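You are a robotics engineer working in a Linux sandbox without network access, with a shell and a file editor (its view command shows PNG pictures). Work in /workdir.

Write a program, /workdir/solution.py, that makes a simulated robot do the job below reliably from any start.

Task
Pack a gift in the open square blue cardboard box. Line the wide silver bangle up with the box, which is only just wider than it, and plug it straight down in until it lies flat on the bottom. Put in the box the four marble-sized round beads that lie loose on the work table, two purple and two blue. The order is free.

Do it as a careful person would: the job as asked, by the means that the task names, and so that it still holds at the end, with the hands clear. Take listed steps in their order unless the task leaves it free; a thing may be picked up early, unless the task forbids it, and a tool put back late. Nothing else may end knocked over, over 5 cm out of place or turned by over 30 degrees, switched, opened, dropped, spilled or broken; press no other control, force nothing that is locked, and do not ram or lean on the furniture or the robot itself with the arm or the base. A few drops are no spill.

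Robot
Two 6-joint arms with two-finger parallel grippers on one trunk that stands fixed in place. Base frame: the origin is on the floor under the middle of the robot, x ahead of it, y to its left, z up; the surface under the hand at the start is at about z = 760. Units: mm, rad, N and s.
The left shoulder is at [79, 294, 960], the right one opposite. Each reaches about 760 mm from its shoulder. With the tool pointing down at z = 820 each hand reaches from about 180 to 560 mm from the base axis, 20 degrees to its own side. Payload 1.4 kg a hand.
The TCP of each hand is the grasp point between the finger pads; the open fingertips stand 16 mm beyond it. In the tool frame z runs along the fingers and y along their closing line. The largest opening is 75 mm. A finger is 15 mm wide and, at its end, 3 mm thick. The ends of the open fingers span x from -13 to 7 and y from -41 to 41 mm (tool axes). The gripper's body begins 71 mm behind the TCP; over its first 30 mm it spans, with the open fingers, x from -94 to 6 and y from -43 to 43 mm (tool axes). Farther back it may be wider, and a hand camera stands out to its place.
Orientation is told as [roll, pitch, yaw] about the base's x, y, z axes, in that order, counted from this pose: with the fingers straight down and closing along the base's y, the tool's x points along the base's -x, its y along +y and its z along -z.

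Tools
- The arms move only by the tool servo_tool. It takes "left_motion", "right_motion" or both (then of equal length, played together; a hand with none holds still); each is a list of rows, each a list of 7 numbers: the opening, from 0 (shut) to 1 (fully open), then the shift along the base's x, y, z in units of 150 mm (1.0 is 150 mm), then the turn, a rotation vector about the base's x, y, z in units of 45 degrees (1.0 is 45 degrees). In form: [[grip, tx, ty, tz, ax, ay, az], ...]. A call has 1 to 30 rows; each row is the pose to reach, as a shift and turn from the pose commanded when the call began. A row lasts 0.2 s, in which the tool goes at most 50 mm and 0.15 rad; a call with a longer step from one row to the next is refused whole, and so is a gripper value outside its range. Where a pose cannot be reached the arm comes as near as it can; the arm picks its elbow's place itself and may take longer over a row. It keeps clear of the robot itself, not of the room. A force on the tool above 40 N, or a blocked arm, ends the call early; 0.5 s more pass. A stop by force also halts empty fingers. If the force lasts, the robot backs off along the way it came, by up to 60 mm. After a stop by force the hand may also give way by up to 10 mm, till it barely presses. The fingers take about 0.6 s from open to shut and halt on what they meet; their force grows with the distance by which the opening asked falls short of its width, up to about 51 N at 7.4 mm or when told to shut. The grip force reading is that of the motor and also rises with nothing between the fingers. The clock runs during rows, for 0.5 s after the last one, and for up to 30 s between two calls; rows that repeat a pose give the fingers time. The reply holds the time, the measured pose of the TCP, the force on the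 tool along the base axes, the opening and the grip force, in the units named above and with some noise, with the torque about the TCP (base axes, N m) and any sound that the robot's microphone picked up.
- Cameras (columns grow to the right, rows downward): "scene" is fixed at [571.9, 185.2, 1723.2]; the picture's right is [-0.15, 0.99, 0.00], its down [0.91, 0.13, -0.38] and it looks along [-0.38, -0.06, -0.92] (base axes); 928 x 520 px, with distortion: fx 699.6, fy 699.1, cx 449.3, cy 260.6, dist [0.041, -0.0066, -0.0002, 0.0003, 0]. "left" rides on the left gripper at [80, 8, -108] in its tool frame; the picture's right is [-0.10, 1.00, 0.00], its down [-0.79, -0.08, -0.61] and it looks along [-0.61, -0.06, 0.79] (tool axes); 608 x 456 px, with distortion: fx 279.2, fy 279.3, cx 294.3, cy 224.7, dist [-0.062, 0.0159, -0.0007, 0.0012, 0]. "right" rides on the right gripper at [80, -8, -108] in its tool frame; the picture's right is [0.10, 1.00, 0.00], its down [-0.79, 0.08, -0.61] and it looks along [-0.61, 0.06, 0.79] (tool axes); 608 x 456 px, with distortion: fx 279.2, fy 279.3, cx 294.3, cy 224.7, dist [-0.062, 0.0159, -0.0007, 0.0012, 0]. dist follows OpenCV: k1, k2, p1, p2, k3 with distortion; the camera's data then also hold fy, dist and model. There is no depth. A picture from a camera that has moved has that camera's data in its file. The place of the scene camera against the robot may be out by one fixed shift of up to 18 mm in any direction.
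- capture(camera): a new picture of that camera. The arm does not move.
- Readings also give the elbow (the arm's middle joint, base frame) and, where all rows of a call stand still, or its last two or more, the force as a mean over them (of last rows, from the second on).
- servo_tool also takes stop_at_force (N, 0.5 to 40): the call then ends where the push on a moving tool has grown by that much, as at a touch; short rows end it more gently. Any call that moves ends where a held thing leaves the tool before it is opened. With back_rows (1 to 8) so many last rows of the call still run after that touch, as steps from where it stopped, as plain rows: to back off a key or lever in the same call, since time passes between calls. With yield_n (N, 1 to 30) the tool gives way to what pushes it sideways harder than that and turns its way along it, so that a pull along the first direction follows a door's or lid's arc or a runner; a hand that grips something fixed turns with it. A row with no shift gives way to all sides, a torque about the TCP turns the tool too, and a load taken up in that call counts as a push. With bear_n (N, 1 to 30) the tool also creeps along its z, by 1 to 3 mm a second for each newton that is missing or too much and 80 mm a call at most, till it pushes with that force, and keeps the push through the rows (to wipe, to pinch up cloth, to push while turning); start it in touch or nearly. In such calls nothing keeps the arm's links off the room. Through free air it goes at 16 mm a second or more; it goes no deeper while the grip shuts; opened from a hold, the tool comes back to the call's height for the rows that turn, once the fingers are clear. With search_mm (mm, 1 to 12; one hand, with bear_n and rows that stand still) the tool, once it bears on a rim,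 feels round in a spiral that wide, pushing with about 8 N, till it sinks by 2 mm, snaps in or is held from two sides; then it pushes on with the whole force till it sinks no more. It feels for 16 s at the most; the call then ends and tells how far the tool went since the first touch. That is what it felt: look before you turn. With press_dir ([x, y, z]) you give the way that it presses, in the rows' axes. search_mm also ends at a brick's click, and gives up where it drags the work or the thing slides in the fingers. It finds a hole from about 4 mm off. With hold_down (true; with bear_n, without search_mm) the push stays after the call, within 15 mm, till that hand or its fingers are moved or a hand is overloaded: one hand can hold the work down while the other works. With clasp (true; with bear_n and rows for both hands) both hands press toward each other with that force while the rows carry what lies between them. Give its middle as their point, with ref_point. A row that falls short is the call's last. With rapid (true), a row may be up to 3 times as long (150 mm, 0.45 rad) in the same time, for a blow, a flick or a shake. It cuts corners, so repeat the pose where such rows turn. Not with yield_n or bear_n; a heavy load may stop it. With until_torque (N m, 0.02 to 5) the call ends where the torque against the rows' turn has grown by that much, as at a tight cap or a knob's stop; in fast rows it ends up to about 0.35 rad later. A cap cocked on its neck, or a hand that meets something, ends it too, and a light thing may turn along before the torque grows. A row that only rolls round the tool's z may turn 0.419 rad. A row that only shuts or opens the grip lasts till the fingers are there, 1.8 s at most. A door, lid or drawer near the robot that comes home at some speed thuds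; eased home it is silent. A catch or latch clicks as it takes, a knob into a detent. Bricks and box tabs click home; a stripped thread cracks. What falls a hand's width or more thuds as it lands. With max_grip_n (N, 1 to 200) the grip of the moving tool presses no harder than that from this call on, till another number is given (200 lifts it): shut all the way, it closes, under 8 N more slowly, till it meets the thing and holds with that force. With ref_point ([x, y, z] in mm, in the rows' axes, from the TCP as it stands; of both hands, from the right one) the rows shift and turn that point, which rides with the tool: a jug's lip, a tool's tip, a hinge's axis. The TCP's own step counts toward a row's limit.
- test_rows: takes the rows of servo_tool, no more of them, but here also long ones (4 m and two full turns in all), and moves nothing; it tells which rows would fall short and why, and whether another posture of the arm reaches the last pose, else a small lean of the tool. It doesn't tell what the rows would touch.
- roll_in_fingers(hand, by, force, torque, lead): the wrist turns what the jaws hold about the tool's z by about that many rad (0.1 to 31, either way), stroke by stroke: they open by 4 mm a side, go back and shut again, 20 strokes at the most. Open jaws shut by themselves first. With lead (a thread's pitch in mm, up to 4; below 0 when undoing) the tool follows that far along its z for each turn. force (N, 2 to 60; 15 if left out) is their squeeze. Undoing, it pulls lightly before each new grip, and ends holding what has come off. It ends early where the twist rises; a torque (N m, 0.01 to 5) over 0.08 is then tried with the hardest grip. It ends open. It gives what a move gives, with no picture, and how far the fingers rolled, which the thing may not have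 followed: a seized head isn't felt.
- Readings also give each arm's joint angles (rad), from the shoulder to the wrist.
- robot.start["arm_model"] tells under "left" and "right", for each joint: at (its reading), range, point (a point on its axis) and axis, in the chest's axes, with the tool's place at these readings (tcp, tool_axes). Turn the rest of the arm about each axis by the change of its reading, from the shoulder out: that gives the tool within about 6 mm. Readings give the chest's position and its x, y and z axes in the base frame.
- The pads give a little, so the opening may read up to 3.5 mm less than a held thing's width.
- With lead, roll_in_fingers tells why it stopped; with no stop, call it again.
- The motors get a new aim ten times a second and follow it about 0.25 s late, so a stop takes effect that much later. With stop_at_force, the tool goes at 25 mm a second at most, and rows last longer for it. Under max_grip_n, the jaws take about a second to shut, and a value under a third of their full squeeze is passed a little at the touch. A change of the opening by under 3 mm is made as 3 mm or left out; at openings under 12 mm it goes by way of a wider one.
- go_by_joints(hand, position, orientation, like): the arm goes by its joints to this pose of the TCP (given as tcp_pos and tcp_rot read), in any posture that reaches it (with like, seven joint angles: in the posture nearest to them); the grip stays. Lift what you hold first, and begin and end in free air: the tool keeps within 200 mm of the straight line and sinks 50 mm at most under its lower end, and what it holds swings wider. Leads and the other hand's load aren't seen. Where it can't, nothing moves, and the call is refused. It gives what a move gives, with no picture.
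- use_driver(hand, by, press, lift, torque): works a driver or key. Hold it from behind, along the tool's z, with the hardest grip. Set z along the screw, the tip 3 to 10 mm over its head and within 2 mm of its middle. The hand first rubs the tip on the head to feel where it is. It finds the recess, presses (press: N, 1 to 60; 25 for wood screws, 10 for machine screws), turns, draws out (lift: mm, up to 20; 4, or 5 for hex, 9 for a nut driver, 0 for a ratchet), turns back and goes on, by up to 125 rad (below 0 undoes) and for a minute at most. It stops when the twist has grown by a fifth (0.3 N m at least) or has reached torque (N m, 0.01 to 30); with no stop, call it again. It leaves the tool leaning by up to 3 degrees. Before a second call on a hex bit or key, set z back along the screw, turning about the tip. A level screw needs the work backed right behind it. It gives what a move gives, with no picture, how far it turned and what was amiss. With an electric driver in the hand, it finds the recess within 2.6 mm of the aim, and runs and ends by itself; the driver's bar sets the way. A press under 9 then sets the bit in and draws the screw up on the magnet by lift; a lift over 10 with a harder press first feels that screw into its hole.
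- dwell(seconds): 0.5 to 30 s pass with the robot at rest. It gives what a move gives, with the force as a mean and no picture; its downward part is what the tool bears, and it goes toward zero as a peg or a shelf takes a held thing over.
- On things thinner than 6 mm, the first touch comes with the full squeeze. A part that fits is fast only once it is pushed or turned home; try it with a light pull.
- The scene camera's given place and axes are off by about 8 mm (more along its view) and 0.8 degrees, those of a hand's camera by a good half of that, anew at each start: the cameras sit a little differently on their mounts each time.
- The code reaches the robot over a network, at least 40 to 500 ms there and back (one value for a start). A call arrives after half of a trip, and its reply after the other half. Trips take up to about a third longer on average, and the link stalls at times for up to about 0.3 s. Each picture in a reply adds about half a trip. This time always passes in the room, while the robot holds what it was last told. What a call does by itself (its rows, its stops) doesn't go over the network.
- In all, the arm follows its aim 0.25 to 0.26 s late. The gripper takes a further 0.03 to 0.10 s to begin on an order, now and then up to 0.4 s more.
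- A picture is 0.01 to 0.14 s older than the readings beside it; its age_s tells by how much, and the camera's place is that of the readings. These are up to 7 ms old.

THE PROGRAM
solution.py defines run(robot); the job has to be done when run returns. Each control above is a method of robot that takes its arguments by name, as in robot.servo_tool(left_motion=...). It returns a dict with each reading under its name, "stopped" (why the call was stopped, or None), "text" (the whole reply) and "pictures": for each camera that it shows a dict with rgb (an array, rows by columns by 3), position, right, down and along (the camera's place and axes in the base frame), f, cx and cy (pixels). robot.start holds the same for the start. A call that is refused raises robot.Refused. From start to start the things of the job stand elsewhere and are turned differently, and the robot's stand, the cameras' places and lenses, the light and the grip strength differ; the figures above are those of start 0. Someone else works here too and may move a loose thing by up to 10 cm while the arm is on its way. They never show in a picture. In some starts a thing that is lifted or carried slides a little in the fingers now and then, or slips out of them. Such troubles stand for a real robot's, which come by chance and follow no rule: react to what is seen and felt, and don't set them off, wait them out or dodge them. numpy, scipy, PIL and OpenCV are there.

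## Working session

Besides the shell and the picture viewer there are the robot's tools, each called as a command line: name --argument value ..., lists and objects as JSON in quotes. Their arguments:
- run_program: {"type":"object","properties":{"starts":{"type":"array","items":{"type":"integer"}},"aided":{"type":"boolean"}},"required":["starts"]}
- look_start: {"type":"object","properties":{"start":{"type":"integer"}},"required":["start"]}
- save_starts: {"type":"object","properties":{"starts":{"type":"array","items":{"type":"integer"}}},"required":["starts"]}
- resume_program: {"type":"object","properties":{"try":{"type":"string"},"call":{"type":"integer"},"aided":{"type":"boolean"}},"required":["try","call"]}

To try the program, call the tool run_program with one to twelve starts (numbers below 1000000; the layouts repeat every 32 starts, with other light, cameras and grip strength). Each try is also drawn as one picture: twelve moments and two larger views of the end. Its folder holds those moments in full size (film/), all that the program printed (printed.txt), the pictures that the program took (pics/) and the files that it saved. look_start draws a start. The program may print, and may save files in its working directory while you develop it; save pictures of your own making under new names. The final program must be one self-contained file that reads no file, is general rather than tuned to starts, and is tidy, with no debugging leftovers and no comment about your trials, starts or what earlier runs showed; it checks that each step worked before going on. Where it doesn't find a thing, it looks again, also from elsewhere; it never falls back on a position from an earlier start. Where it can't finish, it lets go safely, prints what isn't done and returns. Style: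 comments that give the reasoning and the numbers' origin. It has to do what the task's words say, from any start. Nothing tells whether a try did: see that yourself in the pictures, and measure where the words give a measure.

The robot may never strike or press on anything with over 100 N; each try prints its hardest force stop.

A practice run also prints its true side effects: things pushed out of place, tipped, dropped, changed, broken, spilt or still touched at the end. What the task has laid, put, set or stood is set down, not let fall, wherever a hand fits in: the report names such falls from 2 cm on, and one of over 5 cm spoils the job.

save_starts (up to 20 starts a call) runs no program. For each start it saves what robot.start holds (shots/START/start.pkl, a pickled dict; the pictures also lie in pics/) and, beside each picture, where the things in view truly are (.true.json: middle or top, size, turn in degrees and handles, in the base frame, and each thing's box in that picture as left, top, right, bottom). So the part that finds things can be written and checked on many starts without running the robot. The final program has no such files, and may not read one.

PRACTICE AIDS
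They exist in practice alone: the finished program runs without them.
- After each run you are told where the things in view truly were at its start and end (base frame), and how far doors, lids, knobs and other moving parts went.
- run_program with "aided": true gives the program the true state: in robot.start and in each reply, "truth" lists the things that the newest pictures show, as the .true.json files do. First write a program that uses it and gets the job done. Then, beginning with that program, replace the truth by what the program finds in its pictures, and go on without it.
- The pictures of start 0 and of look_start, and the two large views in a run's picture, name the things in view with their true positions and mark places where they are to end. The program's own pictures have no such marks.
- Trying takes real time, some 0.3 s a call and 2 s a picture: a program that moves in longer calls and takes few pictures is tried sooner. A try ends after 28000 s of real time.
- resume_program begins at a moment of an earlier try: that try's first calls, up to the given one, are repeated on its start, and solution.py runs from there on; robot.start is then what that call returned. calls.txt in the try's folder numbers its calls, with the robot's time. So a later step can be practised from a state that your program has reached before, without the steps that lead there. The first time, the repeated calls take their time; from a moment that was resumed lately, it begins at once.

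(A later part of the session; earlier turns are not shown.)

run_program --starts '[0,1,2,3,4,12,13,5]' --aided true

```text
start 0: the program ran to its end; ended at 225 s after 94 calls; force stops 0; side effects: none; picture: runs/029_start0/film.png
truly, at the start (base frame, mm): silver bangle middle [436.0, 153.0, 769.0], turned 56.0 degrees; gift box middle [299.0, 93.0, 773.0], turned -158.0 degrees; large amethyst bead middle [273.0, -19.0, 768.0], turned 113.0 degrees; large amethyst bead middle [311.0, 436.0, 768.0], turned -63.0 degrees; large lapis bead middle [455.0, -203.0, 768.0], turned 22.0 degrees; large lapis bead middle [425.0, -38.0, 768.0], turned -152.0 degrees; chain-nose pliers middle [580.0, 147.0, 764.0], turned -90.0 degrees; chain-nose pliers handle middle [616.0, 155.0, 764.0], turned to -0.0 degrees (shut 17.0, open 0.0); peacock pendant middle [588.0, 47.0, 766.0], turned -90.0 degrees; round pendant blank middle [566.0, -32.0, 761.0], turned -90.0 degrees; flat-nose pliers middle [607.0, 373.0, 764.0], turned -18.0 degrees; stone bead link middle [609.0, 63.0, 764.0], turned 90.0 degrees; wire-wrapped silk bead middle [633.0, 84.0, 765.0], turned -128.0 degrees; stone bead link middle [609.0, 32.0, 764.0], turned -90.0 degrees; stone bead link middle [653.0, 100.0, 764.0], turned 45.0 degrees; flat-nose pliers handle middle [610.0, 408.0, 764.0], turned to -0.0 degrees (shut 17.0, open 0.0)
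truly, at the end (base frame, mm): silver bangle middle [352.0, 119.0, 786.0], turned 38.0 degrees; gift box middle [299.0, 93.0, 773.0], turned -158.0 degrees; large amethyst bead middle [273.0, -19.0, 768.0], turned 113.0 degrees; large amethyst bead middle [311.0, 436.0, 768.0], turned -63.0 degrees; large lapis bead middle [455.0, -203.0, 768.0], turned 22.0 degrees; large lapis bead middle [425.0, -38.0, 768.0], turned -152.0 degrees; leather polishing block middle [570.0, -480.0, 772.0], turned -20.0 degrees; steel bench block middle [590.0, 570.0, 769.0], turned -84.0 degrees; howlite bead middle [560.0, -305.0, 764.0], turned 4.0 degrees; measuring jug middle [620.0, -680.0, 832.0], turned 155.0 degrees
truly, parts that move: chain-nose pliers handle turns from 17 (shut) to 0 (open) degrees: -0 at the start, -0 to -0 on the way, -0 at the end; flat-nose pliers handle turns from 17 (shut) to 0 (open) degrees: -0 at the start, -0 to -0 on the way, -0 at the end; round-nose pliers handle turns from 17 (shut) to 0 (open) degrees: -0 at the start, -0 to -0 on the way, -0 at the end
phase bangle near
dropped
the bangle has left the fingers
seat [54.3 30.7 12.9] lean 30.4 seen 0.23
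the bangle isn't at the box
seat [54.1 30.4 13.5] lean 30.5 seen 0.26
the bangle isn't at the box
seat [54.3 30.3 13.7] lean 30.3 seen 0.25
the bangle isn't at the box
seat [54.1 30.3 14. ] lean 30.4 seen 0.21
the bangle isn't at the box
seat [54.  30.4 13.6] lean 29.9 seen 0.25
the bangle isn't at the box
seat [53.9 30.4 14. ] lean 30.5 seen 0.23
the bangle isn't at the box
seat [57.7 28.3  9.3] lean 28.8 seen 0.23
the bangle isn't at the box
seat [54.3 30.4 13.6] lean 30.5 seen 0.24
the bangle isn't at the box
seat [54.5 30.2 13.4] lean 30.4 seen 0.22
the bangle isn't at the box
seat [54.2 30.4 13.9] lean 30.5 seen 0.24
the bangle isn't at the box
seat [53.9 30.4 14.2] lean 30.5 seen 0.23
the bangle isn't at the box
Not done: the bangle isn't seen on the bottom of the box.
Not done: only 0 of the 4 beads are seen in the box.

start 1: the program ran to its end; ended at 273 s after 104 calls; force stops 0; side effects: none; picture: runs/029_start1/film.png
truly, at the start (base frame, mm): silver bangle middle [380.0, 260.0, 769.0], turned 3.0 degrees; gift box middle [414.0, 48.0, 773.0], turned -94.0 degrees; large amethyst bead middle [313.0, -301.0, 768.0], turned 20.0 degrees; large amethyst bead middle [266.0, 387.0, 768.0], turned 56.0 degrees; large lapis bead middle [296.0, -238.0, 768.0], turned -101.0 degrees; large lapis bead middle [287.0, -132.0, 768.0], turned -18.0 degrees; round pendant blank middle [566.0, -82.0, 761.0], turned -90.0 degrees; peacock pendant middle [588.0, -3.0, 766.0], turned -90.0 degrees; chain-nose pliers middle [580.0, 97.0, 764.0], turned -90.0 degrees; round-nose pliers handle middle [589.0, -265.0, 764.0], turned to -0.0 degrees (shut 17.0, open 0.0); stone bead link middle [609.0, -18.0, 764.0], turned -90.0 degrees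; wire-wrapped silk bead middle [626.0, -44.0, 765.0], turned -91.0 degrees; stone bead link middle [609.0, 13.0, 764.0], turned 90.0 degrees; stone bead link middle [639.0, -68.0, 764.0], turned 174.0 degrees; round-nose pliers middle [613.0, -292.0, 764.0], turned 28.0 degrees; howlite bead middle [560.0, -355.0, 764.0], turned 4.0 degrees
truly, at the end (base frame, mm): silver bangle middle [384.0, 90.0, 784.0], turned -6.0 degrees; gift box middle [414.0, 44.0, 773.0], turned -94.0 degrees; large amethyst bead middle [313.0, -301.0, 768.0], turned 20.0 degrees; large amethyst bead middle [266.0, 387.0, 768.0], turned 56.0 degrees; large lapis bead middle [296.0, -238.0, 768.0], turned -101.0 degrees; large lapis bead middle [287.0, -132.0, 768.0], turned -18.0 degrees; leather polishing block middle [570.0, -530.0, 772.0], turned -20.0 degrees; steel bench block middle [590.0, 520.0, 769.0], turned -84.0 degrees; howlite bead middle [560.0, -355.0, 764.0], turned 4.0 degrees; flat-nose pliers middle [607.0, 323.0, 764.0], turned -18.0 degrees
truly, parts that move: round-nose pliers handle turns from 17 (shut) to 0 (open) degrees: -0 at the start, -0 to -0 on the way, -0 at the end; chain-nose pliers handle turns from 17 (shut) to 0 (open) degrees: -0 at the start, -0 to -0 on the way, -0 at the end; flat-nose pliers handle turns from 17 (shut) to 0 (open) degrees: -0 at the start, -0 to -0 on the way, -0 at the end
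phase bangle near
dropped
the bangle has left the fingers
seat [-28.   39.9   1.9] lean 27.4 seen 0.35
the bangle isn't at the box
seat [-26.7  38.4   0. ] lean 28.1 seen 0.34
the bangle isn't at the box
seat [-28.4  40.3   2.6] lean 27.0 seen 0.33
the bangle isn't at the box
seat [-27.5  40.3   1.5] lean 25.3 seen 0.34
the bangle isn't at the box
seat [-29.3  40.6   3.6] lean 27.7 seen 0.33
the bangle isn't at the box
seat [-27.2  39.5   2.5] lean 26.7 seen 0.35
the bangle isn't at the box
seat [-28.6  40.2   2. ] lean 27.0 seen 0.33
the bangle isn't at the box
seat [-28.1  40.6   2.5] lean 27.3 seen 0.35
the bangle isn't at the box
seat [-28.7  40.8   2.2] lean 26.5 seen 0.34
the bangle isn't at the box
seat [-28.   40.8   2.5] lean 26.1 seen 0.34
the bangle isn't at the box
seat [-29.   43.5   6.4] lean 19.4 seen 0.33
the bangle isn't at the box
Not done: the bangle isn't seen on the bottom of the box.
Not done: only 0 of the 4 beads are seen in the box.

start 2: the program ran to its end; ended at 350 s after 152 calls; force stops 0; side effects: none; picture: runs/029_start2/film.png
truly, at the start (base frame, mm): silver bangle middle [484.0, 127.0, 769.0], turned -60.0 degrees; gift box middle [496.0, 6.0, 773.0], turned 68.0 degrees; large amethyst bead middle [495.0, -247.0, 768.0], turned -170.0 degrees; large amethyst bead middle [401.0, 363.0, 768.0], turned 63.0 degrees; large lapis bead middle [361.0, -200.0, 768.0], turned 163.0 degrees; large lapis bead middle [478.0, -115.0, 768.0], turned -39.0 degrees; round pendant blank middle [616.0, -132.0, 761.0], turned -90.0 degrees; peacock pendant middle [638.0, -53.0, 766.0], turned -90.0 degrees; stone bead link middle [659.0, -68.0, 764.0], turned -90.0 degrees; chain-nose pliers middle [630.0, 47.0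, 764.0], turned -90.0 degrees; stone bead link middle [659.0, -37.0, 764.0], turned 90.0 degrees; wire-wrapped silk bead middle [676.0, -94.0, 765.0], turned -91.0 degrees; round-nose pliers handle middle [639.0, -315.0, 764.0], turned to -0.0 degrees (shut 17.0, open 0.0); flat-nose pliers middle [657.0, 273.0, 764.0], turned -18.0 degrees
truly, at the end (base frame, mm): silver bangle middle [491.0, 43.0, 787.0], turned -86.0 degrees; gift box middle [497.0, 2.0, 773.0], turned 66.0 degrees; large amethyst bead middle [495.0, -247.0, 768.0], turned -170.0 degrees; large amethyst bead middle [401.0, 363.0, 768.0], turned 63.0 degrees; large lapis bead middle [361.0, -200.0, 768.0], turned 163.0 degrees; large lapis bead middle [478.0, -115.0, 768.0], turned -39.0 degrees; leather polishing block middle [620.0, -580.0, 772.0], turned -20.0 degrees; howlite bead middle [610.0, -405.0, 764.0], turned 4.0 degrees
truly, parts that move: round-nose pliers handle turns from 17 (shut) to 0 (open) degrees: -0 at the start, -0 to -0 on the way, -0 at the end; chain-nose pliers handle turns from 17 (shut) to 0 (open) degrees: -0 at the start, -0 to -0 on the way, -0 at the end; flat-nose pliers handle turns from 17 (shut) to 0 (open) degrees: -0 at the start, -0 to -0 on the way, -0 at the end; oval jump ring end turns from 0 (shut) to 35 (open) degrees: -0 at the start, -0 to -0 on the way, -0 at the end
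phase bangle edge
dropped
the bangle has left the fingers
seat [ 9.5 36.6 15.2] lean 3.9 seen 0.27
the bangle isn't at the box
seat [ 69.5 -36.4  26.5] lean 34.4 seen 0.20
solution.py:53: RuntimeWarning: invalid value encountered in divide
  return vector / np.linalg.norm(vector, axis=-1, keepdims=True)
the bangle isn't at the box
seat [ 66.2 -35.7  30. ] lean 33.2 seen 0.22
the fingers didn't catch the bangle
seat [ 67.8 -35.8  28.8] lean 34.9 seen 0.21
the fingers didn't catch the bangle
seat [ 75.3 -34.5  23.8] lean 33.4 seen 0.17
the fingers didn't catch the bangle
seat [ 71.2 -35.9  25.9] lean 34.6 seen 0.21
the fingers didn't catch the bangle
seat [ 74.6 -34.7  23.3] lean 32.8 seen 0.20
the fingers didn't catch the bangle
seat [ 68.4 -36.   28.4] lean 34.9 seen 0.21
the bangle isn't at the box
seat [ 75.  -34.9  23.5] lean 34.9 seen 0.19
the bangle isn't at the box
seat [ 73.7 -35.3  24.1] lean 34.9 seen 0.20
the bangle isn't at the box
seat [ 63.6 -37.5  33.9] lean 36.0 seen 0.18
the bangle isn't at the box
Not done: the bangle isn't seen on the bottom of the box.
Not done: only 0 of the 4 beads are seen in the box.

start 3: the program ran to its end; ended at 237 s after 128 calls; force stops 0; side effects: none; picture: runs/029_start3/film.png
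truly, at the start (base frame, mm): silver bangle middle [518.0, 104.0, 769.0], turned 138.0 degrees; gift box middle [435.0, -146.0, 773.0], turned -68.0 degrees; large amethyst bead middle [323.0, -186.0, 768.0], turned -155.0 degrees; large amethyst bead middle [318.0, 111.0, 768.0], turned -5.0 degrees; large lapis bead middle [440.0, -237.0, 768.0], turned 9.0 degrees; large lapis bead middle [332.0, -87.0, 768.0], turned 64.0 degrees; round pendant blank middle [616.0, -132.0, 761.0], turned -90.0 degrees; copper disc middle [615.0, 535.0, 761.0], turned -90.0 degrees; steel bench block middle [640.0, 470.0, 769.0], turned -84.0 degrees; peacock pendant middle [638.0, -53.0, 766.0], turned -90.0 degrees; flat-nose pliers middle [657.0, 273.0, 764.0], turned -18.0 degrees
truly, at the end (base frame, mm): silver bangle middle [401.0, -154.0, 774.0], turned 94.0 degrees; gift box middle [401.0, -154.0, 773.0], turned -66.0 degrees; large amethyst bead middle [323.0, -186.0, 768.0], turned -155.0 degrees; large amethyst bead middle [318.0, 111.0, 768.0], turned -5.0 degrees; large lapis bead middle [440.0, -237.0, 768.0], turned 9.0 degrees; large lapis bead middle [332.0, -87.0, 768.0], turned 64.0 degrees; leather polishing block middle [620.0, -580.0, 772.0], turned -20.0 degrees; howlite bead middle [610.0, -405.0, 764.0], turned 4.0 degrees
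truly, parts that move: round-nose pliers handle turns from 17 (shut) to 0 (open) degrees: -0 at the start, -0 to -0 on the way, -0 at the end; chain-nose pliers handle turns from 17 (shut) to 0 (open) degrees: -0 at the start, -0 to -0 on the way, -0 at the end; flat-nose pliers handle turns from 17 (shut) to 0 (open) degrees: -0 at the start, -0 to -0 on the way, -0 at the end
phase bangle h20
dropped
the bangle has left the fingers
seat [-2.1 -1.6 11.2] lean 20.3 seen 0.63
seat [-2.1 -1.6 11.2] lean 20.3 seen 0.63
lift_off 26.611936786689625
seat [-0.7  0.2  9.7] lean 17.8 seen 0.52
seat [-0.7  0.2  9.7] lean 17.8 seen 0.52
lift_off 27.223612987086426
seat [-0.4  0.3  4.7] lean 8.1 seen 0.84
seat [-0.4  0.3  4.7] lean 8.1 seen 0.84
lift_off 34.48522061328117
seat [-0.7  0.4  1.3] lean 1.7 seen 0.90
Not done: only 0 of the 4 beads are seen in the box.

start 4: the program ran to its end; ended at 182 s after 101 calls; force stops 0; side effects: none; picture: runs/029_start4/film.png
truly, at the start (base frame, mm): silver bangle middle [415.0, 219.0, 769.0], turned -154.0 degrees; gift box middle [400.0, 99.0, 773.0], turned -13.0 degrees; large amethyst bead middle [444.0, -73.0, 768.0], turned 154.0 degrees; large amethyst bead middle [374.0, 376.0, 768.0], turned 71.0 degrees; large lapis bead middle [326.0, -343.0, 768.0], turned -115.0 degrees; large lapis bead middle [351.0, -215.0, 768.0], turned 129.0 degrees; chain-nose pliers middle [630.0, 147.0, 764.0], turned -90.0 degrees; peacock pendant middle [638.0, 47.0, 766.0], turned -90.0 degrees; round pendant blank middle [616.0, -32.0, 761.0], turned -90.0 degrees; chain-nose pliers handle middle [666.0, 155.0, 764.0], turned to -0.0 degrees (shut 17.0, open 0.0); stone bead link middle [659.0, 63.0,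 764.0], turned 90.0 degrees; stone bead link middle [659.0, 32.0, 764.0], turned -90.0 degrees; wire-wrapped silk bead middle [683.0, 84.0, 765.0], turned -128.0 degrees; round-nose pliers handle middle [639.0, -215.0, 764.0], turned to -0.0 degrees (shut 17.0, open 0.0)
truly, at the end (base frame, mm): silver bangle middle [388.0, 99.0, 773.0], turned 85.0 degrees; gift box middle [388.0, 99.0, 773.0], turned -10.0 degrees; large amethyst bead middle [444.0, -73.0, 768.0], turned 154.0 degrees; large amethyst bead middle [374.0, 376.0, 768.0], turned 71.0 degrees; large lapis bead middle [326.0, -343.0, 768.0], turned -115.0 degrees; large lapis bead middle [351.0, -215.0, 768.0], turned 129.0 degrees; leather polishing block middle [620.0, -480.0, 772.0], turned -20.0 degrees
truly, parts that move: chain-nose pliers handle turns from 17 (shut) to 0 (open) degrees: -0 at the start, -0 to -0 on the way, -0 at the end; round-nose pliers handle turns from 17 (shut) to 0 (open) degrees: -0 at the start, -0 to -0 on the way, -0 at the end; flat-nose pliers handle turns from 17 (shut) to 0 (open) degrees: -0 at the start, -0 to -0 on the way, -0 at the end
phase bangle h2
dropped
the bangle has left the fingers
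seat [ 3.4 11.6 12.3] lean 24.4 seen 0.34
seat [ 3.4 11.6 12.3] lean 24.4 seen 0.34
lift_off 1.1097329153660667
shove moved 6.8 along 2.6 across -0.9 height 0.8
level [-14.9  -2.  -15.4] 13.3 1.4
seat [-0.5  0.7  1.4] lean 2.0 seen 0.87
Not done: only 0 of the 4 beads are seen in the box.

start 12: the program ran to its end; ended at 207 s after 167 calls; force stops 0; side effects: none; picture: runs/029_start12/film.png
truly, at the start (base frame, mm): silver bangle middle [317.0, 110.0, 769.0], turned 102.0 degrees; gift box middle [351.0, -75.0, 773.0], turned -127.0 degrees; large amethyst bead middle [365.0, -308.0, 768.0], turned -19.0 degrees; large amethyst bead middle [334.0, 379.0, 768.0], turned -110.0 degrees; large lapis bead middle [441.0, -377.0, 768.0], turned 156.0 degrees; large lapis bead middle [341.0, -158.0, 768.0], turned 65.0 degrees; round-nose pliers handle middle [589.0, -265.0, 764.0], turned to -0.0 degrees (shut 17.0, open 0.0); round pendant blank middle [566.0, -82.0, 761.0], turned -90.0 degrees; round-nose pliers middle [613.0, -292.0, 764.0], turned 28.0 degrees; chain-nose pliers middle [580.0, 97.0, 764.0], turned -90.0 degrees; peacock pendant middle [588.0, -2.0, 766.0], turned -90.0 degrees; stone bead link middle [609.0, 13.0, 764.0], turned 90.0 degrees; wire-wrapped silk bead middle [626.0, -43.0, 765.0], turned -91.0 degrees; chain-nose pliers handle middle [616.0, 105.0, 764.0], turned to -0.0 degrees (shut 17.0, open 0.0); wire-wrapped silk bead middle [663.0, -79.0, 765.0], turned -39.0 degrees; wire-wrapped silk bead middle [633.0, 34.0, 765.0], turned -128.0 degrees
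truly, at the end (base frame, mm): silver bangle middle [347.0, -75.0, 773.0], turned 87.0 degrees; gift box middle [347.0, -75.0, 773.0], turned -126.0 degrees; large amethyst bead middle [364.0, -68.0, 772.0], turned 42.0 degrees; large amethyst bead middle [349.0, -88.0, 772.0], turned 172.0 degrees; large lapis bead middle [332.0, -56.0, 772.0], turned -147.0 degrees; large lapis bead middle [329.0, -87.0, 772.0], turned 87.0 degrees; steel bench block middle [590.0, 520.0, 769.0], turned -84.0 degrees; turquoise bead middle [575.0, 405.0, 764.0], turned -43.0 degrees; howlite bead middle [560.0, -355.0, 764.0], turned 4.0 degrees; flat-nose pliers middle [607.0, 323.0, 764.0], turned -18.0 degrees; flat-nose pliers handle middle [610.0, 358.0, 764.0], turned to -0.0 degrees (shut 17.0, open 0.0)
truly, parts that move: round-nose pliers handle turns from 17 (shut) to 0 (open) degrees: -0 at the start, -0 to -0 on the way, -0 at the end; chain-nose pliers handle turns from 17 (shut) to 0 (open) degrees: -0 at the start, -0 to -0 on the way, -0 at the end; flat-nose pliers handle turns from 17 (shut) to 0 (open) degrees: -0 at the start, -0 to -0 on the way, -0 at the end; kitchen scale tare button slides from 0 (shut) to 2 (open) mm: -0 at the start, -0 to -0 on the way, -0 at the end
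phase bead half
shove moved 4.9 along 2.6 across -0.6 height -3.2
level [ -5.    0.9 -14.8] 4.8 1.5
seat [-0.1  1.   1.1] lean 0.9 seen 0.87
dropped
the bead has left the fingers
bead set at [-11.8 -10.4 -22. ] for [-12. -10.   0.]
packed 1
bead set at [  8.8   9.7 -21.4] for [ 8. 10.  0.]
packed 2
bead set at [ -3.8   3.3 -21.4] for [-4.  4.  0.]
packed 3
bead set at [  1.2 -14.8 -21.3] for [  4. -12.   0.]
packed 4

start 13: the program ran to its end; ended at 255 s after 199 calls; force stops 0; side effects: none; picture: runs/029_start13/film.png
truly, at the start (base frame, mm): silver bangle middle [450.0, 244.0, 769.0], turned 151.0 degrees; gift box middle [465.0, 106.0, 773.0], turned -39.0 degrees; large amethyst bead middle [374.0, -281.0, 768.0], turned -136.0 degrees; large amethyst bead middle [460.0, 329.0, 768.0], turned 127.0 degrees; large lapis bead middle [348.0, -203.0, 768.0], turned -134.0 degrees; large lapis bead middle [473.0, -84.0, 768.0], turned -108.0 degrees; round pendant blank middle [616.0, -32.0, 761.0], turned -90.0 degrees
truly, at the end (base frame, mm): silver bangle middle [462.0, 112.0, 773.0], turned 133.0 degrees; gift box middle [462.0, 112.0, 773.0], turned -38.0 degrees; large amethyst bead middle [456.0, 102.0, 772.0], turned -70.0 degrees; large amethyst bead middle [471.0, 95.0, 772.0], turned 30.0 degrees; large lapis bead middle [471.0, 124.0, 772.0], turned -97.0 degrees; large lapis bead middle [445.0, 119.0, 772.0], turned -90.0 degrees; leather polishing block middle [620.0, -480.0, 772.0], turned -20.0 degrees; turquoise bead middle [625.0, 455.0, 764.0], turned -43.0 degrees; copper disc middle [615.0, 635.0, 761.0], turned -90.0 degrees; steel bench block middle [640.0, 570.0, 769.0], turned -84.0 degrees
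truly, parts that move: chain-nose pliers handle turns from 17 (shut) to 0 (open) degrees: -0 at the start, -0 to -0 on the way, -0 at the end; flat-nose pliers handle turns from 17 (shut) to 0 (open) degrees: -0 at the start, -0 to -0 on the way, -0 at the end; round-nose pliers handle turns from 17 (shut) to 0 (open) degrees: -0 at the start, -0 to -0 on the way, -0 at the end; kitchen scale tare button slides from 0 (shut) to 2 (open) mm: -0 at the start, -0 to -0 on the way, -0 at the end
phase bead wall
shove moved 3.6 along 3.2 across 1.3 height -0.1
level [ -4.    6.7 -12.4] 7.0 3.6
seat [-0.1  0.3 -0.6] lean 1.2 seen 0.93
dropped
the bead has left the fingers
bead set at [-17.    7.5 -20.8] for [-16.   8.   0.]
packed 2
bead set at [  7.2   7.3 -20.5] for [8. 8. 0.]
packed 3
bead set at [ -5.   -9.2 -20.7] for [ -6. -10.   0.]
packed 4

start 5: the program ran to its end; ended at 237 s after 172 calls; force stops 0; side effects: none; picture: runs/029_start5/film.png
truly, at the start (base frame, mm): silver bangle middle [390.0, 85.0, 769.0], turned -42.0 degrees; gift box middle [354.0, -109.0, 773.0], turned 83.0 degrees; large amethyst bead middle [343.0, -247.0, 768.0], turned -40.0 degrees; large amethyst bead middle [446.0, 268.0, 768.0], turned 79.0 degrees; large lapis bead middle [406.0, -257.0, 768.0], turned -53.0 degrees; large lapis bead middle [422.0, -113.0, 768.0], turned 19.0 degrees; round pendant blank middle [616.0, -132.0, 761.0], turned -90.0 degrees; round-nose pliers handle middle [639.0, -315.0, 764.0], turned to -0.0 degrees (shut 17.0, open 0.0); peacock pendant middle [638.0, -53.0, 766.0], turned -90.0 degrees; round-nose pliers middle [663.0, -342.0, 764.0], turned 28.0 degrees; copper disc middle [615.0, 535.0, 761.0], turned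 -90.0 degrees; turquoise bead middle [625.0, 355.0, 764.0], turned -43.0 degrees; stone bead link middle [659.0, -68.0, 764.0], turned -90.0 degrees; steel bench block middle [640.0, 470.0, 769.0], turned -84.0 degrees; wire-wrapped silk bead middle [676.0, -94.0, 765.0], turned -91.0 degrees; stone bead link middle [689.0, -118.0, 764.0], turned 174.0 degrees
truly, at the end (base frame, mm): silver bangle middle [355.0, -38.0, 773.0], turned -54.0 degrees; gift box middle [355.0, -38.0, 773.0], turned 87.0 degrees; large amethyst bead middle [341.0, -45.0, 772.0], turned -7.0 degrees; large amethyst bead middle [363.0, -40.0, 772.0], turned 25.0 degrees; large lapis bead middle [371.0, -23.0, 772.0], turned -31.0 degrees; large lapis bead middle [342.0, -27.0, 772.0], turned 29.0 degrees; copper disc middle [615.0, 535.0, 761.0], turned -90.0 degrees; leather polishing block middle [620.0, -580.0, 772.0], turned -20.0 degrees; howlite bead middle [610.0, -405.0, 764.0], turned 4.0 degrees; steel bench block middle [640.0, 470.0, 769.0], turned -84.0 degrees
truly, parts that move: round-nose pliers handle turns from 17 (shut) to 0 (open) degrees: -0 at the start, -0 to -0 on the way, -0 at the end; chain-nose pliers handle turns from 17 (shut) to 0 (open) degrees: -0 at the start, -0 to -0 on the way, -0 at the end; flat-nose pliers handle turns from 17 (shut) to 0 (open) degrees: -0 at the start, -0 to -0 on the way, -0 at the end
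phase bead wall
shove moved 4.0 along 2.8 across -2.7 height 0.3
shove moved 2.8 along 3.9 across -1.8 height 1.9
level [ -9.1  -1.2 -13. ] 8.0 3.3
seat [-0.1  0.3 -0.4] lean 0.6 seen 0.88
dropped
the bead has left the fingers
bead set at [  8.7  12.  -20.8] for [10. 10.  0.]
packed 1
bead set at [-10.1  -8.6 -21.2] for [-10.  -8.   0.]
packed 2
bead set at [ -1.3   5.7 -21.4] for [-2.  6.  0.]
packed 3
bead set at [  7.7  -5.9 -21. ] for [ 8. -8.  0.]
packed 4
```

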